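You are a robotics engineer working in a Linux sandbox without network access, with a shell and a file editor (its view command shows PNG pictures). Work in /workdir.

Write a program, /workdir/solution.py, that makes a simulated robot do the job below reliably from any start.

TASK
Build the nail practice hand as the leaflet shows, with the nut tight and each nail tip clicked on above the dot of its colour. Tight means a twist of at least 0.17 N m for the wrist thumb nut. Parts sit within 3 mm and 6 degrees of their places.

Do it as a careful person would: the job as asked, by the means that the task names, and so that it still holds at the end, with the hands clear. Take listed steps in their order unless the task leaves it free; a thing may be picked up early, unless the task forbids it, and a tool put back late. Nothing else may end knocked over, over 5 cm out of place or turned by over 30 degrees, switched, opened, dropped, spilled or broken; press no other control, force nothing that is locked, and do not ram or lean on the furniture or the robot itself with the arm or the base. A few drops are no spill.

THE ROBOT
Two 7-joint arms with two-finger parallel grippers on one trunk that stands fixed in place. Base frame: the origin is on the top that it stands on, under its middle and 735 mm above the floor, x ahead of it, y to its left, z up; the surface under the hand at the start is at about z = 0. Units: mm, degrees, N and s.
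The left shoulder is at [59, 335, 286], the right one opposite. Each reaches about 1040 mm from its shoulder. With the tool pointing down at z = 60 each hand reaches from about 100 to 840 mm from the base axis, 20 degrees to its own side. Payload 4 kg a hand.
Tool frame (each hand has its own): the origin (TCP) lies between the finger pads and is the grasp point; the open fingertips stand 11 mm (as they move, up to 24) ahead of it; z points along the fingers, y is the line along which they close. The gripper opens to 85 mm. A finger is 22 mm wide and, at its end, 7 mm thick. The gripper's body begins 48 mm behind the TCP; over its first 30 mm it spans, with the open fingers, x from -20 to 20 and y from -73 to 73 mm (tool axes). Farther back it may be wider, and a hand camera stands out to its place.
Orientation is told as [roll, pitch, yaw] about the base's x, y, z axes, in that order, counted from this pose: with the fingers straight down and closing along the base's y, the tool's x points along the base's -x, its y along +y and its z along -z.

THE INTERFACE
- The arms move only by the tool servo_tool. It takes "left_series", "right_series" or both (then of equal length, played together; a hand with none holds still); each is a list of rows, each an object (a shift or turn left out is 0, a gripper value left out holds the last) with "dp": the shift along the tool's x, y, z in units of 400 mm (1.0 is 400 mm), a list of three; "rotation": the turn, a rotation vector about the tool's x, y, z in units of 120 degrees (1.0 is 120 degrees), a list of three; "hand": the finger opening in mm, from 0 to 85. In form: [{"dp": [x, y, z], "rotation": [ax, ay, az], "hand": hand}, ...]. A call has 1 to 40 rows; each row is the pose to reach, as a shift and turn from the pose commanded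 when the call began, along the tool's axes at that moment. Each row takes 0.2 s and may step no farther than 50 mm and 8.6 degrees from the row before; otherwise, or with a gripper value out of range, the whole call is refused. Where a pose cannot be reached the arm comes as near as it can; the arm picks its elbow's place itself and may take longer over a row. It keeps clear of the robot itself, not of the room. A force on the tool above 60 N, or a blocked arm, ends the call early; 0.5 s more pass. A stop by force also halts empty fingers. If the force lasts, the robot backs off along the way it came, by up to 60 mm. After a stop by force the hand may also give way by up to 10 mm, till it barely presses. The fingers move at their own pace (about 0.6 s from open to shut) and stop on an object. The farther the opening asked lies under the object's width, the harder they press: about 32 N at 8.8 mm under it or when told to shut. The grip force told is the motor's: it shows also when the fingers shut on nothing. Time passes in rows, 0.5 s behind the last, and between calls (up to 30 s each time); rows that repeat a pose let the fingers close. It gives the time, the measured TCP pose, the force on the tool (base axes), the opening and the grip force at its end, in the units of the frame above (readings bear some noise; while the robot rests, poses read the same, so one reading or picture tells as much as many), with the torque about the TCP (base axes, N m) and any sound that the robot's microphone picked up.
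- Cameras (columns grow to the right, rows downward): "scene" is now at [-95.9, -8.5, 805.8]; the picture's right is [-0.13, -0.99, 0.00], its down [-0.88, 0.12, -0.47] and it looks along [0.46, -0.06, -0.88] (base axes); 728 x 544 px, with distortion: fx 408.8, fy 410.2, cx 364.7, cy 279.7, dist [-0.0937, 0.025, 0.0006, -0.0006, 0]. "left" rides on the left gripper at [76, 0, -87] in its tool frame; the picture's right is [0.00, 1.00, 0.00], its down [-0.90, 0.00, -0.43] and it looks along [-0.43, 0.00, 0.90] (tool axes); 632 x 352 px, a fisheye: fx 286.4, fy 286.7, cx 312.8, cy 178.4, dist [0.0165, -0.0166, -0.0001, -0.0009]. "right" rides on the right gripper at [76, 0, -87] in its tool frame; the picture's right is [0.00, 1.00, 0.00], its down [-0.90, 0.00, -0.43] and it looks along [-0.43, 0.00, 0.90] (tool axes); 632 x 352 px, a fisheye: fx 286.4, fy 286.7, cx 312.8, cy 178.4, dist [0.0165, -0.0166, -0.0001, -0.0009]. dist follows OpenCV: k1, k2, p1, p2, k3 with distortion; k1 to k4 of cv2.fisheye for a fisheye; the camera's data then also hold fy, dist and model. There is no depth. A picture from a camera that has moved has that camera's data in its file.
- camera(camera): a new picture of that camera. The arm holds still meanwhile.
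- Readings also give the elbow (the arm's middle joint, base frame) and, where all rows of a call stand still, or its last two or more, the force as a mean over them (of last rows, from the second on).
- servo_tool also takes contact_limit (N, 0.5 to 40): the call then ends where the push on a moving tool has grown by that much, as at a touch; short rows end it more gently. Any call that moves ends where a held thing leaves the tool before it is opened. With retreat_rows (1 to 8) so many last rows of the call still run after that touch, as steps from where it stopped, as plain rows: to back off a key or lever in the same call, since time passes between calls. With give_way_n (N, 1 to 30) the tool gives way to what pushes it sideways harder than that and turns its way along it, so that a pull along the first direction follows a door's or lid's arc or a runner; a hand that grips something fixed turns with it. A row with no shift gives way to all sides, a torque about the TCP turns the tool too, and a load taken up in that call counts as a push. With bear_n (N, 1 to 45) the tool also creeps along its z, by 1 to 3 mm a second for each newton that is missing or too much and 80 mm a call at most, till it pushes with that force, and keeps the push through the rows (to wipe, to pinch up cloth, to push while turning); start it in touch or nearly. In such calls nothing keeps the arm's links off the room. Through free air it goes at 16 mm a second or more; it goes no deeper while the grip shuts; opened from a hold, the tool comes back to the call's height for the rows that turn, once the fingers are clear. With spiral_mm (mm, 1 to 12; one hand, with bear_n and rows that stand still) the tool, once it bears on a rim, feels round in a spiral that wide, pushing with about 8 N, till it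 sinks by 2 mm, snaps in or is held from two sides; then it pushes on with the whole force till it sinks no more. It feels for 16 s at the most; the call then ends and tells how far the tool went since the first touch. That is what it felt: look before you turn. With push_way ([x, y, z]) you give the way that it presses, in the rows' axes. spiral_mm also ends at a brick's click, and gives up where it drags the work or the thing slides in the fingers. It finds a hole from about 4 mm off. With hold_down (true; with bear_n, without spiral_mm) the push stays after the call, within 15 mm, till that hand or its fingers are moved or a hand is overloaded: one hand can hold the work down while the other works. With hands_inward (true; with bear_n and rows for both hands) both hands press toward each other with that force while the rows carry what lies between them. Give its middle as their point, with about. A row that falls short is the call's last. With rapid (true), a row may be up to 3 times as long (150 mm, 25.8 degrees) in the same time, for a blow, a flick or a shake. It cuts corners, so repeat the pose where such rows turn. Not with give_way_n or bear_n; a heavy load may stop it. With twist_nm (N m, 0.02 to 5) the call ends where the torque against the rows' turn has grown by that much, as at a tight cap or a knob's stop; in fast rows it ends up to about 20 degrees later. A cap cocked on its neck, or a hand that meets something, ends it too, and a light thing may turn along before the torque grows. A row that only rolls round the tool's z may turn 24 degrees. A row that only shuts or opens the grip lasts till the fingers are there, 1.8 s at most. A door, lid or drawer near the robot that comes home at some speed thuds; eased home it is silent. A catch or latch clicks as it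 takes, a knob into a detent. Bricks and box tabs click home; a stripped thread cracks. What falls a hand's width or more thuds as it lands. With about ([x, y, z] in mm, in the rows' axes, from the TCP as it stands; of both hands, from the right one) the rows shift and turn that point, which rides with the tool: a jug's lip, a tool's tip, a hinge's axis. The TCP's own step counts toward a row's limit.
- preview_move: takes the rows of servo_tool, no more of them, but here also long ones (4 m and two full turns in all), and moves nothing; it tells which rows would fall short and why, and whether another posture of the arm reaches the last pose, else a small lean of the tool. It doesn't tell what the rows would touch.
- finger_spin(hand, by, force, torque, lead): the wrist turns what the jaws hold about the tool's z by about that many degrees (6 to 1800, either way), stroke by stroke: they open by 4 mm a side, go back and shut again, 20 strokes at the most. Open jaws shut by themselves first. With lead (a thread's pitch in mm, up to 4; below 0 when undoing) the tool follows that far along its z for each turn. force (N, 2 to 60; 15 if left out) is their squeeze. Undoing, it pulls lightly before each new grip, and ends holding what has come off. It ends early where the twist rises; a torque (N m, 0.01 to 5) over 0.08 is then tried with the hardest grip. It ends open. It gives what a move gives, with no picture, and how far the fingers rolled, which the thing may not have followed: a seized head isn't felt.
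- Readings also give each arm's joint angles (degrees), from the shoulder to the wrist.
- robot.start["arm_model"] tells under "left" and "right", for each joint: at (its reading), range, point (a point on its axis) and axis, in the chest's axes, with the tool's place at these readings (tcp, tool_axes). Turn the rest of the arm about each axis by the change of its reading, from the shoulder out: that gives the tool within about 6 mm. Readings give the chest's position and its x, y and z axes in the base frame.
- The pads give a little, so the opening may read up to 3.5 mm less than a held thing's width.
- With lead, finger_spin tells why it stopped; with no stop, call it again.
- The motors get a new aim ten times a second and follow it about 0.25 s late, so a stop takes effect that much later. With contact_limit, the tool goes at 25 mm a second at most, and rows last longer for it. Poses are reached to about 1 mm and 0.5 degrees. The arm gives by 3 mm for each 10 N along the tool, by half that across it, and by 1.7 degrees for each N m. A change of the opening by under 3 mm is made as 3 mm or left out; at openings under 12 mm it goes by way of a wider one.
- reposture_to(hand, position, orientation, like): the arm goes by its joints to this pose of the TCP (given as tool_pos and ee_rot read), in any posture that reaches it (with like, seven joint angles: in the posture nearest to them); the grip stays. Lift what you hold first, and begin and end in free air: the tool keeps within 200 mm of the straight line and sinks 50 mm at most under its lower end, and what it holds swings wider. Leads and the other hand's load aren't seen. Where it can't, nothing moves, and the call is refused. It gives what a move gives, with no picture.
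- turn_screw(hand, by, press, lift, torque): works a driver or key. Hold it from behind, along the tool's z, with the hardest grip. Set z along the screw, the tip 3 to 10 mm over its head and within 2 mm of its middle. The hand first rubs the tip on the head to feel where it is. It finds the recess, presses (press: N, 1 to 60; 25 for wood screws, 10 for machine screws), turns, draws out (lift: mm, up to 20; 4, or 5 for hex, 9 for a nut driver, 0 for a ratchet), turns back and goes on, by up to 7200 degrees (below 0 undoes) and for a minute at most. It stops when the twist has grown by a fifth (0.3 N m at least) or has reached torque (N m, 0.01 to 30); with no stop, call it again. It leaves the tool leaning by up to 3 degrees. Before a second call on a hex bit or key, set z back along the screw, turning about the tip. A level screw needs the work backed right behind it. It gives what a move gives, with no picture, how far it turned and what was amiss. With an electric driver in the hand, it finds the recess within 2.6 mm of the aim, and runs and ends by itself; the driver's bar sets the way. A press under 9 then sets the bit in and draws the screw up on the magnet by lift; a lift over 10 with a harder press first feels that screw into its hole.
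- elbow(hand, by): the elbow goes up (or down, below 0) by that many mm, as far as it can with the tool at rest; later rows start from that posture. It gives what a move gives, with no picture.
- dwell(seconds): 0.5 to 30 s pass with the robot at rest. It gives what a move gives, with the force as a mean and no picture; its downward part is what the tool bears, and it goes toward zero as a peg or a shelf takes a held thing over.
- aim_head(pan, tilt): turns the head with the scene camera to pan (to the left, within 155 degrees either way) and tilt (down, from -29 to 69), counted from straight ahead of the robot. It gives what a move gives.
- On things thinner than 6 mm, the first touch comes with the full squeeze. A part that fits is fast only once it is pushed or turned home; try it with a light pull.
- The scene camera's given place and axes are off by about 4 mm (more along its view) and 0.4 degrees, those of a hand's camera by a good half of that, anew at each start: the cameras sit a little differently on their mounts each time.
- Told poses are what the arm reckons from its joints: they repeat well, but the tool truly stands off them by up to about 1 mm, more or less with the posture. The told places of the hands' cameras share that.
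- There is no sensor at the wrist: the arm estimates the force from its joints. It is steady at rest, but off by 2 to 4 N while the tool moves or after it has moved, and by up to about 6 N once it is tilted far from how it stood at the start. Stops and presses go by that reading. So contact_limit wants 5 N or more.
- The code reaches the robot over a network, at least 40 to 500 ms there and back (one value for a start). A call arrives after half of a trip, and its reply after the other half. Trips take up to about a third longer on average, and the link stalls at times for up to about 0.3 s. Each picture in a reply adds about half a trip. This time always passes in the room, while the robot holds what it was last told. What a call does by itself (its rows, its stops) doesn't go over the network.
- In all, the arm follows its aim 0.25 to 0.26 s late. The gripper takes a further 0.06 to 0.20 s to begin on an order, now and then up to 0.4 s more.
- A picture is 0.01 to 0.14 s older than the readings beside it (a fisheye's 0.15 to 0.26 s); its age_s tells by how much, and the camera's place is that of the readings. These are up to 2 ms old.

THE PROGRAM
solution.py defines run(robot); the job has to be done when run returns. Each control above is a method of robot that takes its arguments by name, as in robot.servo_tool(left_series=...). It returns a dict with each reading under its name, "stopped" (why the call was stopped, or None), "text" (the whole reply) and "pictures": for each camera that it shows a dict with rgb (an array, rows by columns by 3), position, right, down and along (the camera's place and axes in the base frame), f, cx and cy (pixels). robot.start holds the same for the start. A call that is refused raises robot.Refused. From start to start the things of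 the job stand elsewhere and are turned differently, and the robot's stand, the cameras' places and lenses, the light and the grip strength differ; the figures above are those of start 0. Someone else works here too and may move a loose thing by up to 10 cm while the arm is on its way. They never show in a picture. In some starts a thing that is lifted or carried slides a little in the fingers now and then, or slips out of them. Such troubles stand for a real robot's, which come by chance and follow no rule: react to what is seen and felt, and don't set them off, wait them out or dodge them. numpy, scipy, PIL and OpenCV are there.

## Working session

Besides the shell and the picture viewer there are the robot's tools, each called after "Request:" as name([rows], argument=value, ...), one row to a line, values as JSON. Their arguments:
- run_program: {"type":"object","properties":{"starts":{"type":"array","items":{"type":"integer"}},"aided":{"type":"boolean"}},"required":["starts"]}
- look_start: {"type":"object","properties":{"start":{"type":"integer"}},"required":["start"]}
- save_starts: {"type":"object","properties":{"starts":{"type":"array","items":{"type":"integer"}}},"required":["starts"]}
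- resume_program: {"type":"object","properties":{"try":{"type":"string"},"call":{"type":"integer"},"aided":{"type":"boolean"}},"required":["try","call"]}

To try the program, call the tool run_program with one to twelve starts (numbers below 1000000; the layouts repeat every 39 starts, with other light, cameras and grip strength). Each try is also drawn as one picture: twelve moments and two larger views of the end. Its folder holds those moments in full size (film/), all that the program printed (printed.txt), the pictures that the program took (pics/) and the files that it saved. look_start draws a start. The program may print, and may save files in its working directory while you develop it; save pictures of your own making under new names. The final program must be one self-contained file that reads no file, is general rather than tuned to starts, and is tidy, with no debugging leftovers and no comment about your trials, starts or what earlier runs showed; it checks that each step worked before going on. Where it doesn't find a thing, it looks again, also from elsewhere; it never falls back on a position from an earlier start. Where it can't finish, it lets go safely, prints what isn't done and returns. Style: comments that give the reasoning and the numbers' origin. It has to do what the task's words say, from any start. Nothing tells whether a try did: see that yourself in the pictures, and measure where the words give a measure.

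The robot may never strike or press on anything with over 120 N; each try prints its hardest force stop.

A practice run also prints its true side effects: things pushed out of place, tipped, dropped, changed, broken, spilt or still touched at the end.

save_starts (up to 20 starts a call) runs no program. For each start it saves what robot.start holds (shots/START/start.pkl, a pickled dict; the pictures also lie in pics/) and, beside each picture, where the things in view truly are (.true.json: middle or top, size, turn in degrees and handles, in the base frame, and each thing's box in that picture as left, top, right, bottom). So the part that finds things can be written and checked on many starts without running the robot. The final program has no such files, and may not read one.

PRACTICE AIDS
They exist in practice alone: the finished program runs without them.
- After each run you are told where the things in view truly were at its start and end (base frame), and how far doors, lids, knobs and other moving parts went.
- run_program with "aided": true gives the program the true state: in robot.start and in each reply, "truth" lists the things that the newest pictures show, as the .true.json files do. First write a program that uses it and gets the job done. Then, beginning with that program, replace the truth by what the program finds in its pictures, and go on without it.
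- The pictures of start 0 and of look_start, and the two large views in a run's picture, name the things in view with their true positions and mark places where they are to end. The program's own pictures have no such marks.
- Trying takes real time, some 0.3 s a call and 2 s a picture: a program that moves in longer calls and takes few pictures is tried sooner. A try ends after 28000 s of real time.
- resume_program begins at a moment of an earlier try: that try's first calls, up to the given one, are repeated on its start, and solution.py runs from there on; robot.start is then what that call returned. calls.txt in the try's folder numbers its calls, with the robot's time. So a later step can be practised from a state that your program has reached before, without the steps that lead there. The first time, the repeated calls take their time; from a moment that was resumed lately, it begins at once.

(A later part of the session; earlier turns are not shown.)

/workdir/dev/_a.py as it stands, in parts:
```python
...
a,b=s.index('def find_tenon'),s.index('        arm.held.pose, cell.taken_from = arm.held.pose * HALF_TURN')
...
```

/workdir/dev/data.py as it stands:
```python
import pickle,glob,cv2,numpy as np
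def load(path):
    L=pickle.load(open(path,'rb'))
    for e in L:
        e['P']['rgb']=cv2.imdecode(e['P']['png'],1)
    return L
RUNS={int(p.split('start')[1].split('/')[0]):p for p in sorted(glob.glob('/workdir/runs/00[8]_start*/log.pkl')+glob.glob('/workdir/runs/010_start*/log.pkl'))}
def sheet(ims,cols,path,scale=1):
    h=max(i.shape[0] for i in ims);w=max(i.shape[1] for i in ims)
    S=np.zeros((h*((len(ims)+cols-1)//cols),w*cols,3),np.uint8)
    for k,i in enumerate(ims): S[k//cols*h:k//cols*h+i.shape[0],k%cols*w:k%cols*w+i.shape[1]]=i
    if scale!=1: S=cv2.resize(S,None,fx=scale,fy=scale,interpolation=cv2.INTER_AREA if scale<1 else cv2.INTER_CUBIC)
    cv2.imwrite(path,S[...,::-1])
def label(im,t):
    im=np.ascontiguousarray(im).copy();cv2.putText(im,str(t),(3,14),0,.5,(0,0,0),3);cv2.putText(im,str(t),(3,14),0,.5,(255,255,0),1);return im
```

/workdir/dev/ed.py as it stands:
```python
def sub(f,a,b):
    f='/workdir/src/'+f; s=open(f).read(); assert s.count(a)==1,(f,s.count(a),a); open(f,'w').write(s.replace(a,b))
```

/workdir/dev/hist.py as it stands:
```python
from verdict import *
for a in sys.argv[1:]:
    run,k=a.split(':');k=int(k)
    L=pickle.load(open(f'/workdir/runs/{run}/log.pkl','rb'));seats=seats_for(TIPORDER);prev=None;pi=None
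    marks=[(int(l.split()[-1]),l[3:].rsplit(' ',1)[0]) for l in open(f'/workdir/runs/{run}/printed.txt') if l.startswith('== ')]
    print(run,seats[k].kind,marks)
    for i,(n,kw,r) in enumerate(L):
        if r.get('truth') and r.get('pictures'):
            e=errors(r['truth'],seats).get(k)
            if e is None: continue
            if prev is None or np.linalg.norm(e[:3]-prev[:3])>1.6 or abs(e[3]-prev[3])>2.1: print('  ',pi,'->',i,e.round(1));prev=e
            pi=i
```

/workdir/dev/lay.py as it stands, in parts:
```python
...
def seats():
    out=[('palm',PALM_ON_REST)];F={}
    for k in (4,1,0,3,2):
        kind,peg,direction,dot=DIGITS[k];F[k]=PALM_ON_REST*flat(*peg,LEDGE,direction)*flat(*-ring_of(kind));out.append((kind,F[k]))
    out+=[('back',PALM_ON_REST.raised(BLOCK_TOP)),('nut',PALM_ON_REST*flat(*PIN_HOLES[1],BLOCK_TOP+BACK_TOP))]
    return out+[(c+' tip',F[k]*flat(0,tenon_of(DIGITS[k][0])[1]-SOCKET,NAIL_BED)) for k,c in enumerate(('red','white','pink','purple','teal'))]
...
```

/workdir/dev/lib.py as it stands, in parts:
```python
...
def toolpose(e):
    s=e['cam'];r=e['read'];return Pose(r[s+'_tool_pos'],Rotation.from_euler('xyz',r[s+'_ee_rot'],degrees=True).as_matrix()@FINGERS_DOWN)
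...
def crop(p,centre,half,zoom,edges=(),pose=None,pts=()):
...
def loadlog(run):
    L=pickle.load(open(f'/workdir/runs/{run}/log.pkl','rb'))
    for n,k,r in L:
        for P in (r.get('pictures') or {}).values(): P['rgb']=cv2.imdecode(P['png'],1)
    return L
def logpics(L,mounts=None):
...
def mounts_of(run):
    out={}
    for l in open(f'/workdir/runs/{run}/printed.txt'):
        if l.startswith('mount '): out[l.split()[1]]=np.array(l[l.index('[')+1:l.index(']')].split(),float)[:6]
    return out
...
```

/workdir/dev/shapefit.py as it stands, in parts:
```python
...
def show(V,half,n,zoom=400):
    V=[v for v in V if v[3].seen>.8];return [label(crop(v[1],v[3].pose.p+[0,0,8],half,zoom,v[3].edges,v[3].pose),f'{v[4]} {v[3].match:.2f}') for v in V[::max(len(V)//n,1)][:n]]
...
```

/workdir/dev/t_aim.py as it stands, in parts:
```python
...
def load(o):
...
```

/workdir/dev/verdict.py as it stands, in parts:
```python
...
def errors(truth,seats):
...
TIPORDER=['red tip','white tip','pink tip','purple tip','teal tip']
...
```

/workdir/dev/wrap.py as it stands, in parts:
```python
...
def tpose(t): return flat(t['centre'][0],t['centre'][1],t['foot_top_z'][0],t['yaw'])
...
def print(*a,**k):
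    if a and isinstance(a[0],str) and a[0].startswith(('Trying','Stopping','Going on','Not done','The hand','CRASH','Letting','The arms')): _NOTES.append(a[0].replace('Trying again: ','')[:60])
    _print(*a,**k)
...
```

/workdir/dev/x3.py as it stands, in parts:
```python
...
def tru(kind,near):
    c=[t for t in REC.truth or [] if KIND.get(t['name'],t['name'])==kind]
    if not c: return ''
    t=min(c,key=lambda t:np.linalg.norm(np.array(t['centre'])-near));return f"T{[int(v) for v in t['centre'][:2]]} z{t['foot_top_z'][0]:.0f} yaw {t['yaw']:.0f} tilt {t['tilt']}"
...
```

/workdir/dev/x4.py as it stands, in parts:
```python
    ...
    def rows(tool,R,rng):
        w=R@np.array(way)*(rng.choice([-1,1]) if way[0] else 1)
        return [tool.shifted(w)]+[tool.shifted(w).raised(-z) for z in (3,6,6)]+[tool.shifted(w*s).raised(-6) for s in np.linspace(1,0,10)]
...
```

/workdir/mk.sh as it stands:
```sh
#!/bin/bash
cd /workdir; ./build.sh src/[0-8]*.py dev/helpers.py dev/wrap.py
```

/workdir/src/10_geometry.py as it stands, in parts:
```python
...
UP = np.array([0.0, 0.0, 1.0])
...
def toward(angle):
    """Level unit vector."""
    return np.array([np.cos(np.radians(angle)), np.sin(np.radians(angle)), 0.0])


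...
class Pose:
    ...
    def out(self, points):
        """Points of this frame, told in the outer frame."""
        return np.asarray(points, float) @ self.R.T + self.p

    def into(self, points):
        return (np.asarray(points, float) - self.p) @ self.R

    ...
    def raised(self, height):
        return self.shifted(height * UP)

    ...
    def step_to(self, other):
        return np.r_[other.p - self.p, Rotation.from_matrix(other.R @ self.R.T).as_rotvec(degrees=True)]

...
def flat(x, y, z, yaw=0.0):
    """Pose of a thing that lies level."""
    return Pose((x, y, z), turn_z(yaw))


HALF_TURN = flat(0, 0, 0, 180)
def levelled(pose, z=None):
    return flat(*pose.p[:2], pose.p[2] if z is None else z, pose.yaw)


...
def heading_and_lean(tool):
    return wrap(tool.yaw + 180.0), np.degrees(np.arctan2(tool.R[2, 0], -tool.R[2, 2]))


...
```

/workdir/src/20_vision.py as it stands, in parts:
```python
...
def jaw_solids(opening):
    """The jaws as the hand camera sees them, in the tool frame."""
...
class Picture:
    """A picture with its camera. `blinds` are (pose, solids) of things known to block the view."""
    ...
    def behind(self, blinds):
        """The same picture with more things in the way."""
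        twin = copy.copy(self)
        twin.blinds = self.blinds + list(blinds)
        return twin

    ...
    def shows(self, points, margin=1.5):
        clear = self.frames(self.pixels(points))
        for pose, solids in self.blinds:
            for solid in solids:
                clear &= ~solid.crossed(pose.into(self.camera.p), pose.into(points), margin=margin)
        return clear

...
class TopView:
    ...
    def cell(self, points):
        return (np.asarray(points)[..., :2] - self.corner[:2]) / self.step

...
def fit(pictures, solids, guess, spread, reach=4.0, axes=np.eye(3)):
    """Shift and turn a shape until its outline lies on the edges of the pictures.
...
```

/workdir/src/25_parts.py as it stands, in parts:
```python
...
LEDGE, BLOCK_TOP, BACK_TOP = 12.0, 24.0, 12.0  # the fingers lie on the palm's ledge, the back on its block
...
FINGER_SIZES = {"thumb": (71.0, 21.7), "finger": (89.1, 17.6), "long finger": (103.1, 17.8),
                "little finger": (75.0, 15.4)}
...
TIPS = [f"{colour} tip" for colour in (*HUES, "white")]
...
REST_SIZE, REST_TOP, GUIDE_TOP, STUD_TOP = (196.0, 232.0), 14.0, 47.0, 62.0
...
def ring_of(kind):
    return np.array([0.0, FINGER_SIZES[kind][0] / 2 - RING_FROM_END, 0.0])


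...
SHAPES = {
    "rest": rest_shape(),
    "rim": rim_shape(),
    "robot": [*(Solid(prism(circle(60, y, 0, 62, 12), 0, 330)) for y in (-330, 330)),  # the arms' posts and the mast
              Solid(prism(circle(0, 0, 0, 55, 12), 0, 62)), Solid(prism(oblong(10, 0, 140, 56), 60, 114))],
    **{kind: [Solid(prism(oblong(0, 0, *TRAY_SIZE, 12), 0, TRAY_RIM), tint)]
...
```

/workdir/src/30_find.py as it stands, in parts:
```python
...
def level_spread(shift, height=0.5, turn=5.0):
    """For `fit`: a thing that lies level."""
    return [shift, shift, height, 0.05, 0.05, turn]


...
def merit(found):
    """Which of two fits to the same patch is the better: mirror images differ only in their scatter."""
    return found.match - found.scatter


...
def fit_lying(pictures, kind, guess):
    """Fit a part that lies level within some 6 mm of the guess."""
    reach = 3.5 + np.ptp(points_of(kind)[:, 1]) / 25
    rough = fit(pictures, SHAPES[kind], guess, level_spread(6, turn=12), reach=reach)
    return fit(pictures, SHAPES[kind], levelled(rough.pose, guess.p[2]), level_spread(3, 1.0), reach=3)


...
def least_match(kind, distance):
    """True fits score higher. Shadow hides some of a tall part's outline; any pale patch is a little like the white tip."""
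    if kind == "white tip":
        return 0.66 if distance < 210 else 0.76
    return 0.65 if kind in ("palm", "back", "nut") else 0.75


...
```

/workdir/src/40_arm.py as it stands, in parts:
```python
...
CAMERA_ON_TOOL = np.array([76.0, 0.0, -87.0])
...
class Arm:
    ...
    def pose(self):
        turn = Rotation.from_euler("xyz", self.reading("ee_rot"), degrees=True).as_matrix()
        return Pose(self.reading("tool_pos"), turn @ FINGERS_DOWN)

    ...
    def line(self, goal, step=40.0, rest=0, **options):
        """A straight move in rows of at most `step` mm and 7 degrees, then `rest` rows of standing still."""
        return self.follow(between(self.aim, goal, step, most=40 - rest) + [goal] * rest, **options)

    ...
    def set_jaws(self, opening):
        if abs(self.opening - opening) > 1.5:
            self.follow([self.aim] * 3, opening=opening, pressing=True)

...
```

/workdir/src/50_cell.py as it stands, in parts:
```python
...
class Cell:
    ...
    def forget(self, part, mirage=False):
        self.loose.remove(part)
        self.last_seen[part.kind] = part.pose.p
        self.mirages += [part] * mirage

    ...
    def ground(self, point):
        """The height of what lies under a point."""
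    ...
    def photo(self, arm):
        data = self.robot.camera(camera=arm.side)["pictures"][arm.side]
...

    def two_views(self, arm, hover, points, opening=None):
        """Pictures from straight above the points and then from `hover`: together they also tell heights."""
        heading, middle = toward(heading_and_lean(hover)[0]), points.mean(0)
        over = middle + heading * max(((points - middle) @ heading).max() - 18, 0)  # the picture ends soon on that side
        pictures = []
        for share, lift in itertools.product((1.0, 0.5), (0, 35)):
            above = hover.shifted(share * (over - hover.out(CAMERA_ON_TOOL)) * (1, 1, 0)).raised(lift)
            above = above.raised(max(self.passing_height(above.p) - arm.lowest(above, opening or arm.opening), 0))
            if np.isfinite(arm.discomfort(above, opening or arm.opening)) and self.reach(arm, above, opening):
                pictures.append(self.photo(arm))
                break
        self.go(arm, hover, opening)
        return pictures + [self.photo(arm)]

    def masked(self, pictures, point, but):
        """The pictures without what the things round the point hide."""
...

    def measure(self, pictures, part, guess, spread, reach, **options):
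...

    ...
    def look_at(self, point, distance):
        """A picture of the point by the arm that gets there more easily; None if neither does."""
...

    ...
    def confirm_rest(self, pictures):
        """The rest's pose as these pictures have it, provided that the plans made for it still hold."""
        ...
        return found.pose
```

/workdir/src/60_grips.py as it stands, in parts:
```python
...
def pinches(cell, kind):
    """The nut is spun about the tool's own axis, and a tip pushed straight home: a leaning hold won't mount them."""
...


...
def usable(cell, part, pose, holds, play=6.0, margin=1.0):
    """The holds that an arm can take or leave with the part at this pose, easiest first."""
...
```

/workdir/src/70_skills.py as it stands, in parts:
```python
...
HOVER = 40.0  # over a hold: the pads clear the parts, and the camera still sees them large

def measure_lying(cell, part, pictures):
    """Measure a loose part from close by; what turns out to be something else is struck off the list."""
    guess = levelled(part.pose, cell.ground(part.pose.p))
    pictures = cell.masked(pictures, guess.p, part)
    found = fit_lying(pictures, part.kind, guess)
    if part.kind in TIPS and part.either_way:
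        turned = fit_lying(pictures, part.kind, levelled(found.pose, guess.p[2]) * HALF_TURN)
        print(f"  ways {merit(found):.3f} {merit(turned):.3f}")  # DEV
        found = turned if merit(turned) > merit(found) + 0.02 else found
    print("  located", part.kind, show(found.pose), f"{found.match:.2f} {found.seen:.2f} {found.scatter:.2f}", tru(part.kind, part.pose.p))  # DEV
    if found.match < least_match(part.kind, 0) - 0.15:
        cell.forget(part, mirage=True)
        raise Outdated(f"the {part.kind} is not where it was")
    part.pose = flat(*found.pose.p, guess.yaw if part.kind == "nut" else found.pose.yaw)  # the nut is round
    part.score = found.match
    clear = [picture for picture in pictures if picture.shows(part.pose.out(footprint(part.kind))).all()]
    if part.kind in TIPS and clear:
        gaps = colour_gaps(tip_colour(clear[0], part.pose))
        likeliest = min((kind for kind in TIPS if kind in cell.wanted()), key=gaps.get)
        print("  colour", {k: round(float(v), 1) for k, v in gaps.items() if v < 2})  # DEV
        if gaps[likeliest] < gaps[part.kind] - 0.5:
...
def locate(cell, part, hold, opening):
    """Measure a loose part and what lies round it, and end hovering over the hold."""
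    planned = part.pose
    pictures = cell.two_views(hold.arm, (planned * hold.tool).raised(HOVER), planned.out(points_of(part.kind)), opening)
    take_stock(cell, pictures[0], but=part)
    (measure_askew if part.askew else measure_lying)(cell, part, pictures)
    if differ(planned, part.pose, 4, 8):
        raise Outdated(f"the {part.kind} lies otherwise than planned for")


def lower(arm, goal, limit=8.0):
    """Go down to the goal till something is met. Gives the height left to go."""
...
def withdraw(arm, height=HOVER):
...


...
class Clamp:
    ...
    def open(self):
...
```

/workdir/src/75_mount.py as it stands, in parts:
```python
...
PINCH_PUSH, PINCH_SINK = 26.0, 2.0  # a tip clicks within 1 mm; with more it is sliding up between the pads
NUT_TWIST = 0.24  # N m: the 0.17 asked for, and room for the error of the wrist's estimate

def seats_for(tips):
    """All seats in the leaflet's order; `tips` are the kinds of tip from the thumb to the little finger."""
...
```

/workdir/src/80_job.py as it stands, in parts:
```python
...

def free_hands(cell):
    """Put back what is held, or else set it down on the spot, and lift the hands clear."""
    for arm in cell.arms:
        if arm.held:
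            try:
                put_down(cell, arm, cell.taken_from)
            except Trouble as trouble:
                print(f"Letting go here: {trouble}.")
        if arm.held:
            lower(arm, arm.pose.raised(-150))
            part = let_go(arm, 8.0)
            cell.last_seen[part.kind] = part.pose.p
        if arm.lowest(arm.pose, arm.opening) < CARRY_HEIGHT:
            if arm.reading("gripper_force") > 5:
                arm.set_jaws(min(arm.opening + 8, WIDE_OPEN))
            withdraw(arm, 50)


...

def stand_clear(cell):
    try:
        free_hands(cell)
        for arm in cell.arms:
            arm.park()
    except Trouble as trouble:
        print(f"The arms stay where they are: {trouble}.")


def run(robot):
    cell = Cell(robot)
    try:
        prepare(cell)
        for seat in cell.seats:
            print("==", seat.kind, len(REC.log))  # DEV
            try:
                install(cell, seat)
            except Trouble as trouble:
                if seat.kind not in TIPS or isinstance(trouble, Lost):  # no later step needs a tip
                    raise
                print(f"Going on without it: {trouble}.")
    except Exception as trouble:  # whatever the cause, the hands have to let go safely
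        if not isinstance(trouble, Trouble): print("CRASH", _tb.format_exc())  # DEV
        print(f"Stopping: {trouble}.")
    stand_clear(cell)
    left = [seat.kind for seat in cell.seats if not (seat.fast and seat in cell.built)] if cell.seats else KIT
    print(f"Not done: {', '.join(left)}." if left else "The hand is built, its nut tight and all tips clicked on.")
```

```bash
cd /workdir/dev; export OMP_NUM_THREADS=1 OPENBLAS_NUM_THREADS=1; cat > _b.py <<'E'
from lib import *
np.set_printoptions(precision=2,suppress=True,linewidth=200)
L=pickle.load(open('/workdir/runs/056_start80/log.pkl','rb'))[:730]
L=L[670:]
for n,k,r in L:
    for P in (r.get('pictures') or {}).values(): P['rgb']=cv2.imdecode(P['png'],1)
ps=logpics(L,mounts_of('056_start80'));ims=[]
g=flat(144,201,0,-110)
for i,cam,p,T,read in ps[:8]:
    f=fit_lying([p],'purple tip',g);print(i+670,cam,p.camera.p,f.pose.p,round(f.match,2),round(f.seen,2),p.shows(g.p[None]))
    ims.append(crop(p,g.p+4*UP,30,300,f.edges,f.pose))
cv2.imwrite('/workdir/tmp/a.png',np.vstack([np.hstack(ims[k:k+4]) for k in (0,4)])[:,:,::-1])
E
python3 _b.py
```

```text
Traceback (most recent call last):
  File "/workdir/dev/_b.py", line 7, in <module>
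    ps=logpics(L,mounts_of('056_start80'));ims=[]
  File "/workdir/dev/lib.py", line 33, in logpics
    b=[] if cam=='scene' else [(toolpose(e),jaw_solids(read[cam+'_opening']))]
                                ~~~~~~~~^^^
  File "/workdir/dev/lib.py", line 7, in toolpose
    s=e['cam'];r=e['read'];return Pose(r[s+'_tool_pos'],Rotation.from_euler('xyz',r[s+'_ee_rot'],degrees=True).as_matrix()@FINGERS_DOWN)
                                       ~^^^^^^^^^^^^^^^
KeyError: 'left_tool_pos'
```

View /workdir/tmp/a.png

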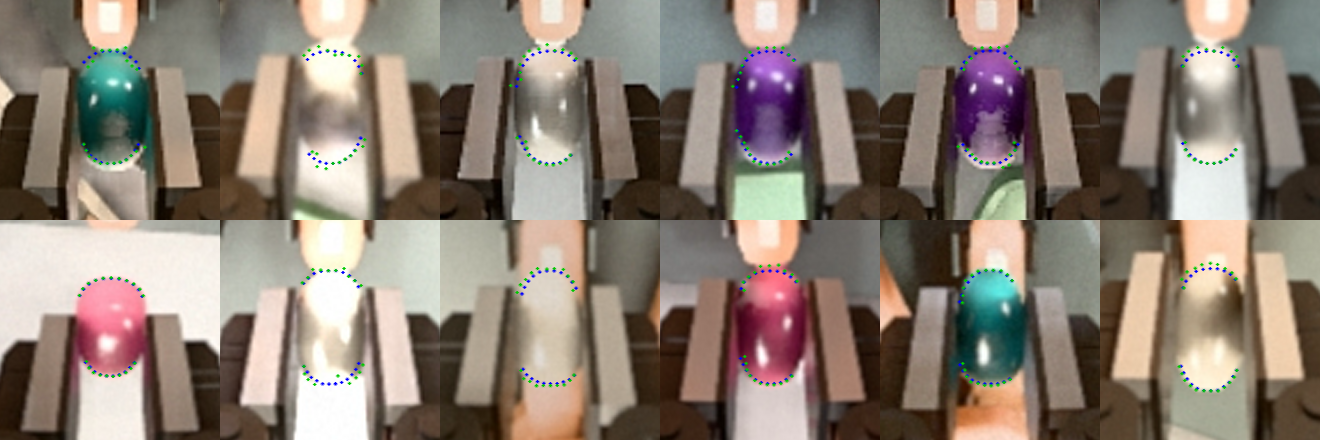

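```bash
cd /workdir/dev; export OMP_NUM_THREADS=1 OPENBLAS_NUM_THREADS=1; sed -i 's/L=L\[670:\]/L=L[671:]/; s/i+670/i+671/' _b.py; python3 _b.py
```

```text
674 left [181.67 177.84 254.6 ] [143.56 200.46   0.06] 0.99 1.0 [ True]
677 left [132.38 164.49 195.5 ] [144.39 201.19   0.18] 0.97 1.0 [ True]
680 left [157.67 230.89 194.6 ] [143.48 199.76   0.21] 0.97 1.0 [ True]
688 right [143.33 204.05 162.58] [144. 201.   0.] 0.0 0.0 [False]
691 right [200.43 182.75 163.28] [142.64 201.55   0.  ] 0.14 1.0 [ True]
694 right [154.3  181.65 246.53] [143.84 201.57   0.1 ] 0.99 1.0 [ True]
697 right [135.62 169.65 186.75] [144.21 202.12   0.2 ] 0.97 1.0 [ True]
700 right [158.62 235.55 185.95] [143.49 200.44   0.21] 0.96 1.0 [ True]
```

View /workdir/tmp/a.png

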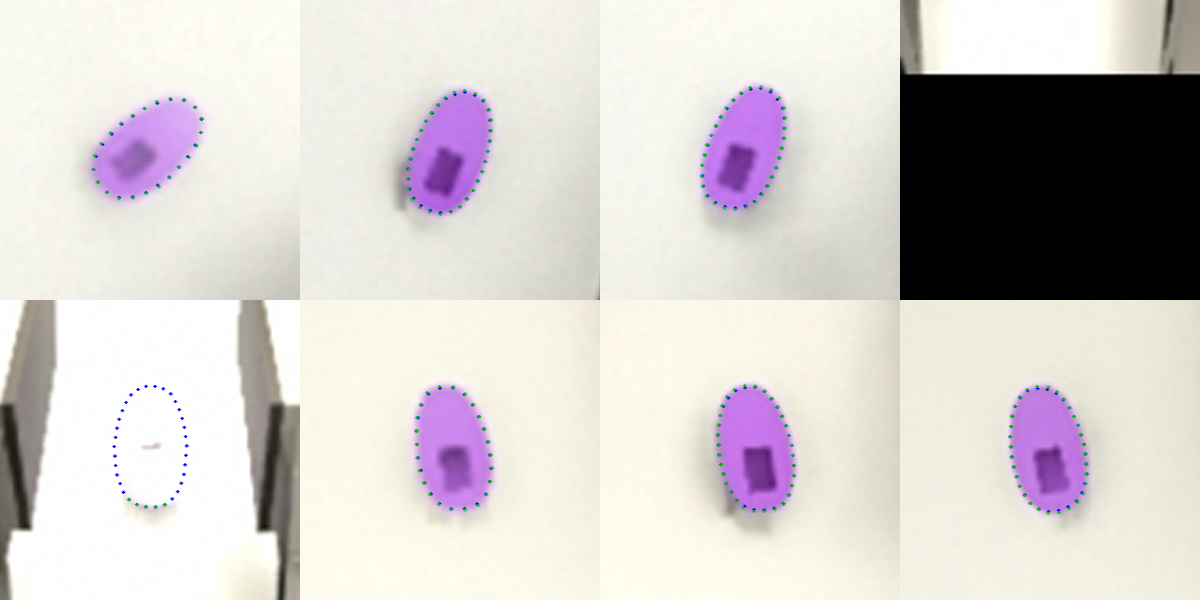

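```bash
cd /workdir; awk '/Trying again: the pink tip has slipped/,/== purple/' runs/056_start83/printed.txt | grep -v -E '^(  rest|survey|  stock|  ways|  colour|search|  in hand|  base)' | cut -c1-190 | head -40; echo; awk '/== purple tip/,/== teal/' runs/056_start78/printed.txt | tail -14 | cut -c1-170; cd dev; cat > _b.py <<'E'
from verdict import *
np.set_printoptions(precision=1,suppress=True,linewidth=200)
L=pickle.load(open('/workdir/runs/056_start78/log.pkl','rb'));seats=seats_for(TIPORDER)
for i,(n,k,r) in enumerate(L):
    if r.get('truth') and n=='servo_tool':
        e=errors(r['truth'],seats)
        if 11 in e and 4 in e and 0.9<e[11][2]<40: s=[x for x in k if 'series' in x][0][:-7];print(i,s,e[11],e[4],r[s+'_tool_pos'],r[s+'_contact_force'],np.round(r[s+'_joint angles']))
E
python3 _b.py | cut -c1-190
```

```text
Trying again: the pink tip has slipped out of the jaws.
  sits pink tip [ 2.   1.5  1.  -0.   0.   3.7] 0.50 1.00 T[5, 176] z-2 yaw 59 tilt 90 wanted [204.  194.8  36.7] yaw -78.0 tilt 0.0 False
  examined pink tip [  1.9 177.8   8.5] yaw -31.1 tilt 90.0 0.91 1.00 0.55 level 0.45 -0.15 T[5, 176] z-2 yaw 59 tilt 90
-- slide pink tip [('right', [-166.0, 10.0])] [-13.6 187.1   0.5] yaw -31.1 tilt 0.0 572
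  askew pink tip [-1.1 -2.2  1.8  0.   0.  -0.3] 0.97 1.00 T[5, 176] z-2 yaw 59 tilt 90
  pressed [ 0.2 -0.2 -3.2 -0.  -0.3 -0. ] [ 1.9 -1.3 -0.6]
  slid [-21.1  15.6   0.   -0.    0.    0.3] [-0.8 -0.1  1.3]
  now [-13.6 187.1   2.3] yaw -31.1 tilt 0.0 T[1, 178] z0 yaw -29 tilt 0
  examined pink tip [ -0.3 176.    0.4] yaw -29.2 tilt 0.0 0.96 1.00 0.68 level 0.96 0.68 T[1, 178] z0 yaw -29 tilt 0
-- carry pink tip [('left', [61.0, 20.0])] [301.   -3.4   4. ] yaw -29.3 tilt 0.0 599
NO ROUTE left [449.5 555.9 429.7] (np.float64(-60.10000000000002), np.float64(-6.212030323694274e-18)) [ -0.7 175.3  67. ] (np.float64(60.88053398952019), np.float64(20.0))
Trying again: the left arm finds no way to [ -1. 175.  67.].
  sits pink tip [ 2.   1.5  1.  -0.   0.   1.8] 0.48 1.00 T[1, 178] z0 yaw -29 tilt 0 wanted [203.9 194.6  36.8] yaw -78.0 tilt 0.0 False
  examined pink tip [  1.  178.6   0.2] yaw -29.1 tilt 0.0 0.96 1.00 0.64 level 0.96 0.64 T[1, 178] z0 yaw -29 tilt 0
-- carry pink tip [('left', [61.0, 20.0])] [301.   -3.4   4. ] yaw -59.3 tilt 0.0 617
NO ROUTE left [-59.1 144.2  89.2] (np.float64(59.92079118928041), np.float64(12.000017747255383)) [  0.7 178.   67. ] (np.float64(60.921334107765915), np.float64(20.0))
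Trying again: the left arm finds no way to [  1. 178.  67.].
  sits pink tip [ 2.   1.4  1.  -0.   0.   2.5] 0.49 1.00 T[1, 178] z0 yaw -29 tilt 0 wanted [204.  194.8  36.6] yaw -78.0 tilt 0.0 False
  examined pink tip [  1.4 178.2   3.5] yaw -28.7 tilt 0.0 0.98 1.00 0.76 level 0.96 0.68 T[1, 178] z0 yaw -29 tilt 0
-- carry pink tip [('left', [61.0, 20.0])] [301.   -3.4   4. ] yaw -59.3 tilt 0.0 635
  located pink tip [  0.9 178.4   0.4] yaw -28.8 tilt 0.0 0.98 1.00 0.25 T[1, 178] z0 yaw -29 tilt 0
  at grip [-0.3 -0.  -0.   0.2  0.1  0. ] [ 0.3 -0.4  2.1]
  ground -0.1 [ 0.6 -0.4  7.3] 0.4
  gripped 14.0 44.6 [-0.5  0.3 -0.   0.  -0.   0. ] 0.94
  examined pink tip [300.7  -3.3   4.2] yaw -59.5 tilt 0.0 0.97 1.00 0.71 level 0.97 0.71 T[301, -4] z4 yaw -59 tilt 0
-- mount pink tip [('right', [31.0, 0.0])] None 663
  located pink tip [298.4  -4.7   4. ] yaw -59.7 tilt 0.0 0.98 1.00 0.22 T[301, -4] z4 yaw -59 tilt 0
  at grip [ 0.   0.2  0.1  0.   0.  -0.1] [-0.9 -1.3  0.3]
  ground -0.8 [ 1.  -1.8  2. ] 4.0
  gripped 14.0 44.5 [ 0.1 -0.8  0.  -0.   0.  -0. ] 0.79
  gauge [ 0.2  0.4  2.1  0.2  0.  -0.2] [-0.2 -0.2  0. ] 0.86
  [692] servo_tool heard: snap
  touch [-0.4 -0.  -1.2  0.1  0.1 -0.3] [-2.8 -1.4  1. ] 1
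  sits pink tip [ 0.5  1.   1.3 -0.   0.   0.2] 0.87 1.00 T[205, 195] z37 yaw -78 tilt 0 wanted [202.2 192.7  36.1] yaw -77.9 tilt 0.0 True
== purple tip 696

  gauge [-1.5 -0.7  2.3  0.2  0.4 -0.3] [-0.  -0.6 -0. ] 0.95
  touch [ 1.1 -0.6  1.3  0.1 -0.3 -0.2] [-0.2 -1.1  7.4] 0
  touch [ 0.7 -0.6  1.   0.1 -0.2 -0.2] [-2.6  3.2  8.2] 0
  touch [ 1.8 -0.3  1.   0.1 -0.4 -0.1] [ 0.9 -1.7  9.2] 0
  touch [ 1.4 -0.3  0.7  0.1 -0.1 -0.1] [1.9 0.4 9.1] 0
  push [477.3 106.7  63.9] [-1.1  1.1 15.5] 0
  push [477.5 106.4  63.8] [-1.   1.6 20.7] 0
  push [478.1 106.2  63.4] [-0.4  0.2 21.7] 0
  push [478.3 106.2  63.2] [-0.7  0.3 23.7] 0
  [523] servo_tool heard: snap
  push [478.2 106.2  62.6] [-0.6  1.1 26.1] 1
  rest [548.7  71.8  -1. ] yaw -86.2 tilt 0.0 0.96 0.41 T[547, 73] z0 yaw -86 tilt 0
  sits purple tip [-0.7 -0.2  0.   0.   0.  -0.2] 0.96 0.89 T[475, 107] z37 yaw -96 tilt 0 wanted [475.7 106.4  35.5] yaw -95.3 tilt 0.0 True
== teal tip 528
502 left [-0.6  0.1 32.5 -0.9] [ 1.1  1.7  0.  -0.9] [476.9, 107.1, 96.2] [0.0, 0.7, 2.1] [ 19.  49.  -9.  76.  -0.  74. -20.]
503 left [-0.5 -0.9 32.5 -0.9] [ 1.1  1.7  0.  -0.9] [476.5, 107.0, 96.4] [0.1, 0.6, 2.0] [ 19.  49.  -9.  76.  -0.  74. -20.]
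505 left [ 1.1  3.3  4.5 -0.9] [ 1.1  1.7  0.  -0.9] [480.2, 105.6, 68.8] [0.4, 0.9, 3.4] [ 19.  51.  -8.  76.  -0.  71. -20.]
506 left [ 1.2  2.3  1.5 -0.9] [1.  2.7 0.  0.1] [479.3, 105.3, 65.1] [-3.1, 1.4, 7.7] [ 20.  52.  -8.  76.  -0.  71. -20.]
507 left [ 1.2  2.3  5.5 -0.9] [1.1 1.7 0.  0.1] [479.5, 105.3, 69.2] [-0.4, 0.1, 0.3] [ 20.  51.  -8.  76.  -0.  72. -20.]
508 left [ 0.5 -0.8 15.5 -0.9] [1.1 1.7 0.  0.1] [476.5, 106.2, 78.9] [1.0, 1.7, -0.1] [ 20.  50.  -8.  77.  -0.  72. -21.]
510 left [ 0.4  0.2  2.5 -0.9] [1.2 0.7 0.  0.1] [477.4, 106.0, 68.7] [0.2, 0.3, 0.8] [ 20.  51.  -8.  78.  -0.  70. -20.]
511 left [-0.6  0.1 13.5 -0.9] [1.2 0.7 0.  0.1] [476.8, 107.2, 79.5] [0.9, -1.0, 0.9] [ 20.  50.  -8.  77.  -0.  72. -20.]
513 left [ 0.3  1.2  2.5 -0.9] [ 0.2  0.6  0.  -0.9] [478.1, 106.6, 68.2] [0.0, 0.1, 0.4] [ 20.  51.  -8.  77.  -0.  70. -20.]
514 left [ 1.5 -1.7 13.5 -0.9] [ 0.2  0.6  0.  -0.9] [475.0, 104.8, 79.6] [0.3, 1.6, 0.9] [ 20.  50.  -8.  78.  -0.  72. -21.]
516 left [ 0.4  0.2  1.5 -0.9] [0.2 0.6 0.  0.1] [476.9, 105.3, 68.3] [0.4, -0.1, 1.1] [ 20.  51.  -8.  78.  -0.  70. -20.]
517 left [-1.5 -1.  13.5 -0.9] [0.2 0.6 0.  0.1] [476.2, 107.5, 79.0] [-0.4, 0.2, 0.0] [ 20.  50.  -8.  77.  -0.  72. -20.]
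```

```bash
cd /workdir; awk '/== purple tip/,/gauge/' runs/056_start78/printed.txt | tail -11 | cut -c1-190; grep -E '^mount' runs/056_start78/printed.txt; cd dev; cat > _b.py <<'E'
from verdict import *
np.set_printoptions(precision=1,suppress=True,linewidth=200)
L=loadlog('056_start78');seats=seats_for(TIPORDER);ims=[]
for i,cam,p,T,read in logpics(L,mounts_of('056_start78')):
    if 495<i<505:
        print(i,p.camera.p,read['left_ee_rot'])
        rest=levelled(tpose([t for t in T if t['name']=='practice hand rest'][0]),0)
        g=(rest*seats[4].pose);f=fit([p],SHAPES['finger'],g,level_spread(1.5,turn=2.0),4);print(g.step_to(f.pose),f.match)
        ims.append(crop(p,g.out((0,-25,10)),60,500,f.edges,f.pose))
cv2.imwrite('/workdir/tmp/a.png',np.hstack(ims)[:,:,::-1])
E
python3 _b.py | cut -c1-190
```

```text
  ways 0.597 0.394
  located purple tip [104.6  99.6  -0.7] yaw -107.8 tilt 0.0 0.94 1.00 0.34 T[104, 101] z0 yaw -108 tilt 0
  colour {'purple tip': 0.3}
  at grip [ 0.2  0.5  0.3  0.  -0.2  0.1] [ 0.2 -0.8  2.4]
  ground 0.9 [-0.2  0.   9.9] -0.7
  gripped 13.9 32.6 [ 0.4 -0.9 -0.  -0.  -0.   0. ] 0.73
  rest [548.4  71.7  -0.8] yaw -85.9 tilt 0.0 0.86 0.29 T[547, 73] z0 yaw -86 tilt 0
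  base finger [-0.7 -0.2  0.2  0.   0.  -0.8] 0.92 0.59 T[511, 103] z26 yaw -96 tilt 0 [510.1 102.6  25.4] yaw -95.8 tilt 0.0
  in hand [-0.7 -0.1 -0. ] [-0.   0.  -0.1] 0.89 0.71 0.39 [475.1 106.8  69.5] yaw -95.1 tilt 0.1 T[473, 108] z69 yaw -96 tilt 0
  in hand [-0.8 -0.1 -0.1] [ 0.   0.6 -0.4] 0.94 0.68 0.35 [475.1 106.8  69.4] yaw -95.5 tilt 0.5 T[473, 108] z69 yaw -96 tilt 0
  gauge [-1.5 -0.7  2.3  0.2  0.4 -0.3] [-0.  -0.6 -0. ] 0.95
mount left 4 [ 2.3 -1.   5.2 -0.  -0.3 -0.   1.3 -0.7  0. ]
mount right 4 [ 0.3  3.3 -1.3  0.1  0.   0.   2.  -1.5 -0. ]
497 [199.4  65.9  79.4] [-0.1, -19.8, 161.9]
[0. 0. 0. 0. 0. 0.] 0.0
501 [471.3 105.  148.6] [0.1, -19.9, 174.6]
[0. 0. 0. 0. 0. 0.] 0.0
504 [574.1  95.8 148.3] [0.0, -19.9, 174.6]
[ 1.2 -1.6 -0.1  0.   0.  -0.7] 0.5819763337479473
```

View /workdir/tmp/a.png

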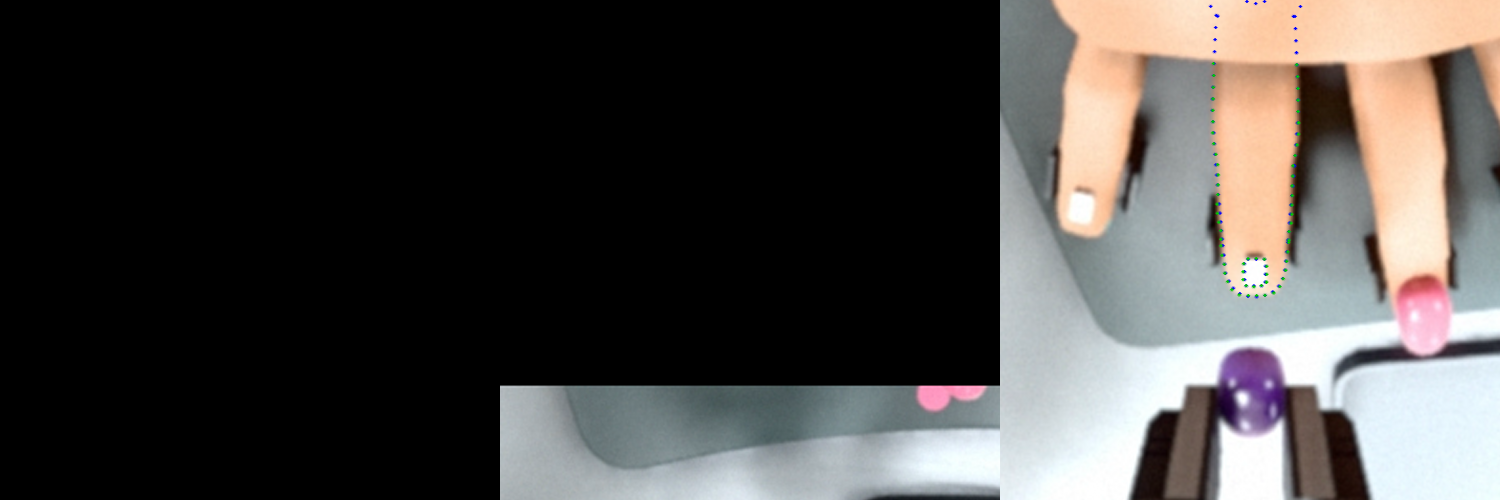

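```bash
cd /workdir/dev; cat > _a.py <<'E'
from ed import sub
sub('50_cell.py','''        """Pictures from straight above the points and then from `hover`: together they also tell heights."""
        heading, middle = toward(heading_and_lean(hover)[0]), points.mean(0)
        over = middle + heading * max(((points - middle) @ heading).max() - 18, 0)  # the picture ends soon on that side
''','''        """Pictures from above the points and then from `hover`: together they also tell heights."""
        (heading, lean), middle = heading_and_lean(hover), points.mean(0)
        # The picture ends soon on the camera's side, and shows what lies straight below only at leans of 0 to 30 degrees.
        slant, height = np.radians(lean - np.clip(lean, 0, 30)), hover.out(CAMERA_ON_TOOL)[2] - middle[2]
        over = middle + toward(heading) * (max(((points - middle) @ toward(heading)).max() - 18, 0) - height * np.tan(slant))
''')
sub('70_skills.py','''def measure_lying(cell, part, pictures):
    """Measure a loose part from close by; what turns out to be something else is struck off the list."""
    guess = levelled(part.pose, cell.ground(part.pose.p))
    pictures = cell.masked(pictures, guess.p, part)
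    found = fit_lying(pictures, part.kind, guess)
    if part.kind in TIPS and part.either_way:
        turned = fit_lying(pictures, part.kind, levelled(found.pose, guess.p[2]) * HALF_TURN)
        print(f"  ways {merit(found):.3f} {merit(turned):.3f}")  # DEV
        found = turned if merit(turned) > merit(found) + 0.02 else found
    print("  located", part.kind, show(found.pose), f"{found.match:.2f} {found.seen:.2f} {found.scatter:.2f}", tru(part.kind, part.pose.p))  # DEV
    if found.match < least_match(part.kind, 0) - 0.15:
        cell.forget(part, mirage=True)
''','''def fit_either_way(pictures, part, guess):
    found = fit_lying(pictures, part.kind, guess)
    if part.kind in TIPS and part.either_way:
        turned = fit_lying(pictures, part.kind, levelled(found.pose, guess.p[2]) * HALF_TURN)
        print(f"  ways {merit(found):.3f} {merit(turned):.3f}")  # DEV
        return turned if merit(turned) > merit(found) + 0.02 else found
    return found


def measure_lying(cell, part, views):
    """Measure a loose part from close by; what turns out to be something else is struck off the list."""
    guess = levelled(part.pose, cell.ground(part.pose.p))
    views = cell.masked(views, guess.p, part)
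    for pictures in (views, views[1:], views[:1]):  # a lamp's reflection can wash the part out in one of them
        found = fit_either_way(pictures, part, guess)
        print("  located", part.kind, show(found.pose), f"{found.match:.2f} {found.seen:.2f} {found.scatter:.2f}", tru(part.kind, part.pose.p))  # DEV
        if found.match > least_match(part.kind, 0) - 0.15 and (pictures is views or found.seen > 0.8):
            break
    else:
        cell.forget(part, mirage=True)
''')
sub('70_skills.py','''    (measure_askew if part.askew else measure_lying)(cell, part, pictures)
''','''    try:
        (measure_askew if part.askew else measure_lying)(cell, part, pictures)
    except Outdated:
        hold.arm.setbacks.append(hold.arm.aim.R)  # the fault may lie with this view of it
        raise
''')
E
python3 _a.py; cat ../mkr2.sh; cat resume2.py
```

```text
#!/bin/bash
echo "COUNT=${1:-1}" > tmp/opts.py; ./build.sh src/[0-8]*.py dev/helpers.py dev/resume2.py tmp/opts.py dev/wrap.py


# ---- dev: resume just after a drop; what is built is read from the truth ----
_KIND={'palm piece':'palm','hand back piece':'back','wrist thumb nut':'nut','practice thumb':'thumb','practice finger':'finger','practice long finger':'long finger','practice little finger':'little finger',**{c+' nail tip':c+' tip' for c in('red','pink','purple','teal','white')}}
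def prepare(cell):
    low = min(cell.arms, key=lambda arm: arm.pose.p[2]).pose.p
    for arm in cell.arms:
        arm.rise()
    survey(cell)
    T = cell.robot.camera(camera='scene')['truth']
    rest = next(flat(*t['centre'][:2], 0, t['yaw']) for t in T if t['name'] == 'practice hand rest')
    seats = seats_for(["red tip", "white tip", "pink tip", "purple tip", "teal tip"])
    cell.built = [s for s in seats if any(_KIND.get(t['name']) == s.kind and np.linalg.norm(np.array(t['centre'][:2]) - (rest * s.pose).p[:2]) < 5
                  and abs(t['foot_top_z'][0] - s.pose.p[2]) < 3 for t in T)]
    for s in cell.built: s.fast = True
    todo = [s for s in seats if s not in cell.built]
    print('built', [s.kind for s in cell.built])
    for arm in cell.arms: calibrate(cell, arm)
    cell.seats = todo[:COUNT]
    cell.astray, cell.last_seen = {todo[0].kind}, {todo[0].kind: low}
```

```bash
cd /workdir/dev; export OMP_NUM_THREADS=1 OPENBLAS_NUM_THREADS=1; cat > t_after.py <<'E'
from verdict import *
np.set_printoptions(precision=1,suppress=True,linewidth=200)
seats=seats_for(TIPORDER);rows=[]
for d in sorted(sum([glob.glob('/workdir/runs/'+p) for p in sys.argv[1:]],[])):
    run=os.path.basename(d);L=pickle.load(open(d+'/log.pkl','rb'));M=mounts_of(run);read=L[0][2];done=set()
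    for i,(n,kw,r) in enumerate(L):
        if 'left_tool_pos' in r: read=r
        if n!='camera' or kw['camera']=='scene': continue
        e=errors(r['truth'],seats);s=kw['camera']
        for j in range(8,13):
            k=seats.index(seats[j].base)
            if j in e and k in e and j not in done and e[j][2]<2 and np.linalg.norm(e[j][:2])<6:
                done.add(j);P=dict(r['pictures'][s]);P['rgb']=cv2.imdecode(P['png'],1);tool=toolpose(dict(cam=s,read=read))
                rest=levelled(tpose([t for t in r['truth'] if t['name']=='practice hand rest'][0]),0)
                p=Picture(P,M[s],[(tool,jaw_solids(read[s+'_opening']))])
                rest=fit([p.behind([(rest*x.pose,SHAPES[x.kind]) for x in seats[:j+1]])],SHAPES['rest'],rest,level_spread(3,1.0,1.5),reach=5).pose
                p=p.behind([(rest*x.pose,SHAPES[x.kind]) for m,x in enumerate(seats[:j+1]) if m!=k]+[(rest,SHAPES['rest'])])
                g=rest*seats[k].pose;f=fit([p],SHAPES[seats[k].kind],g,level_spread(2,1.5,3),reach=3)
                rows.append((run,k,int(np.sign((p.camera.p-g.p)@g.R[:,1]+20)),e[k],np.r_[g.R.T@g.step_to(f.pose)[:3],g.step_to(f.pose)[5]],round(f.match,2),round(f.seen,2)))
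print(len(rows))
for r in rows:
    if np.linalg.norm(r[3][:2])>2.6 or r[5]<.5 or np.linalg.norm(r[4][:2])>2.6 or abs(r[4][3])>3.2: print(*r)
E
python3 t_after.py '031*' '036*' '037*' '056*' | cut -c1-150
```

```text
165
031_start5 2 1 [ 4.9  1.2  0.  -9.9] [ 5.   0.1  1.2 -9.5] 0.93 0.48
036_start49 1 1 [ -0.4 -12.    0.    0.1] [ 0.2 -0.9  0.7  2.1] 0.68 0.29
036_start53 1 1 [ 2.5  3.   0.  -3.9] [ 2.5 -0.4  0.6 -3.4] 0.92 0.33
037_start46 1 1 [ 3.1  3.3  1.  -2.9] [ 2.9 -0.3  0.4 -2.7] 0.91 0.31
037_start54 2 -1 [-1.1 -2.1  0.   6.1] [-2.  -2.   0.3  5.7] 0.8 0.45
037_start60 4 1 [-2.9  2.   0.   2.1] [-2.7 -0.6  2.1  2.4] 0.91 0.41
037_start62 2 1 [ 5.3  1.8  0.  -9.9] [ 4.9  0.6  0.7 -9.7] 0.95 0.5
```

```bash
cd /workdir/dev; export OMP_NUM_THREADS=1 OPENBLAS_NUM_THREADS=1; cat >> t_after.py <<'E'
v=np.array([r[4][0]-ring_of(seats[r[1]].kind)[1]*np.radians(r[4][3]) for r in rows]);print(np.sort(abs(v))[::-1][:16],np.std(v[abs(v)<3]))
print(np.sort([r[5] for r in rows])[:8]*100,np.sort([r[6] for r in rows])[:8]*100)
E
python3 t_after.py '031*' '036*' '037*' '056*' | tail -2| cut -c1-150; cd ..; grep -n -E 'sits teal|sits little|Trying' runs/036_start49/printed.txt | cut -c1-200; cd dev; python3 hist.py 036_start49 2>&1 | tail -5 | cut -c1-200
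```

```text
[11.  11.   5.6  4.3  4.2  4.2  1.9  1.6  1.6  1.4  1.4  1.4  1.3  1.3  1.3  1.3] 0.7190373926715959
[68. 76. 78. 80. 81. 81. 83. 84.] [28. 29. 29. 29. 29. 30. 30. 30.]
75:  sits little finger [ 0.1  0.9  1.  -0.   0.   0.4] 0.86 0.97 T[260, 267] z26 yaw -117 tilt 0 wanted [259.2 267.4  25.9] yaw -117.1 tilt 0.0 False
344:  sits teal tip [-4.9 -0.2  1.9 -0.   0.   0.3] 0.35 1.00 T[227, 280] z40 yaw -108 tilt 7 wanted [233.9 279.9  35.9] yaw -117.4 tilt 0.0 True
345:Trying again: the teal tip is not seen on its seat.
353:  sits teal tip [-7.8  0.8  0.8 -0.  -0.   9.2] 0.89 1.00 T[227, 280] z40 yaw -108 tilt 7 wanted [234.6 280.1  36.6] yaw -117.3 tilt 0.0 True
413:Trying again: the little finger is not in its place.
423:  sits teal tip [-1.2 -1.6 -0.3  0.  -0.  11.4] 0.39 1.00 T[260, 412] z4 yaw 179 tilt 0 wanted [234.4 279.9  36.5] yaw -117.3 tilt 0.0 False
435:Trying again: the little finger is not in its place.
445:  sits teal tip [ 0.5 -1.8 -0.4  0.   0.  11.3] 0.39 1.00 T[263, 411] z4 yaw -180 tilt 0 wanted [234.6 280.1  36.2] yaw -117.3 tilt 0.0 False
459:Trying again: the little finger is not in its place.
469:  sits teal tip [ 0.7 -1.9 -0.3  0.   0.  11.5] 0.38 1.00 T[263, 413] z4 yaw 178 tilt 0 wanted [234.7 279.8  36.5] yaw -117.3 tilt 0.0 False
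493:  sits teal tip [-7.   1.7  2.3  0.   0.  -0.6] 0.96 1.00 T[228, 281] z39 yaw -120 tilt 2 wanted [234.2 280.5  35.8] yaw -117.6 tilt 0.0 True
494:Trying again: the teal tip is not seen on its seat.
502:  sits teal tip [-6.6  1.9  1.3 -0.  -0.  -3.7] 0.98 1.00 T[228, 281] z39 yaw -120 tilt 2 wanted [234.4 279.8  36.3] yaw -117.3 tilt 0.0 True
544:Trying again: the teal tip finds no tenon, and may be the wrong way round.
552:  sits teal tip [ 0.5 -0.8 -0.3  0.   0.   6.6] 0.39 1.00 T[263, 412] z4 yaw -118 tilt 0 wanted [234.2 279.9  36.3] yaw -117.2 tilt 0.0 False
583:  sits teal tip [-5.6  2.5  2.  -0.  -0.   4. ] 0.90 1.00 T[230, 281] z38 yaw 63 tilt 6 wanted [234.3 280.   35.9] yaw -117.5 tilt 0.0 True
584:Trying again: the teal tip is not seen on its seat.
Traceback (most recent call last):
  File "/workdir/dev/hist.py", line 3, in <module>
    run,k=a.split(':');k=int(k)
    ^^^^^
ValueError: not enough values to unpack (expected 2, got 1)
```

```bash
cd /workdir/dev; cat >> ../src/75_mount.py <<'E'


def ring_offset(cell, seat, pictures):
    """(how far the ring of a finger under the back lies sideways of its peg, the finger's true pose)."""
    pose = cell.confirm_rest(pictures) * seat.pose
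    found = cell.measure(pictures, seat, pose, level_spread(2, 1.5, 3), reach=3)
    print("  ring", seat.kind, pose.into(found.pose.out(ring_of(seat.kind)))[0].round(1), f"{found.match:.2f} {found.seen:.2f}")  # DEV
    return abs(pose.into(found.pose.out(ring_of(seat.kind)))[0]), found.pose


def ease_back(cell, seat):
    """Pinch a finger whose ring has jumped aside, and bring it to its seat. Gives whether it is there."""
    pose = cell.rest * seat.pose
    holds = usable(cell, seat, pose, pinches(cell, seat.kind), margin=0.3)
    if not holds:
        return False
    hold, arm, opening = holds[0], holds[0].arm, holds[0].width + 7
    pictures = cell.two_views(arm, (pose * hold.tool).raised(HOVER), pose.out(seat.focus), opening)
    offset, found = ring_offset(cell, seat, pictures)
    # With 9 mm or more it is right off the peg, and must not be forced.
    if RING_PLAY < offset < 9 and lower(arm, levelled(found, pose.p[2]) * hold.tool) < 1.5:
        arm.line(cell.rest * seat.pose * hold.tool, step=1.0, rest=3, opening=max(hold.width - 15, 0), pressing=True)
        print("  eased", arm.aim.step_to(arm.pose), arm.force, arm.opening)  # DEV
        arm.set_jaws(opening)
    withdraw(arm)
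    return ring_offset(cell, seat, [cell.photo(arm)])[0] < RING_PLAY
E
cat > _a.py <<'E'
from ed import sub
sub('75_mount.py','''NUT_TWIST =''','''RING_PLAY = 3.0  # on its peg a finger's ring is seen up to 2 mm aside; one that has jumped, 4 mm or more
NUT_TWIST =''')
sub('80_job.py','''def stand_clear(cell):''','''def look_over(cell):
    """Check at the end that pushing the tips on has left the fingers on their pegs."""
    picture = cell.look_at(cell.rest.out((0, -30, REST_TOP + LEDGE)), 190)
    for seat in [seat for seat in cell.seats if seat.kind in FINGER_SIZES]:
        if picture and ring_offset(cell, seat, [picture])[0] > RING_PLAY:
            seat.fast = False
            seat.fast = any(ease_back(cell, seat) for _ in range(2))


def stand_clear(cell):''')
sub('80_job.py','''                print(f"Going on without it: {trouble}.")
''','''                print(f"Going on without it: {trouble}.")
        look_over(cell)
''')
E
python3 _a.py; cd ..; ./mk.sh; cd dev; python3 undef.py
```

```text
2838 solution.py
undefined set()
unused {'tpose'} set()
```

```bash
cd /workdir/dev; cat > _a.py <<'E'
from ed import sub
sub('80_job.py','''    picture = cell.look_at(cell.rest.out((0, -30,''','''    free_hands(cell)
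    picture = cell.look_at(cell.rest.out((0, -30,''')
E
python3 _a.py; cd ..; ./mk.sh
```

```text
2839 solution.py
```

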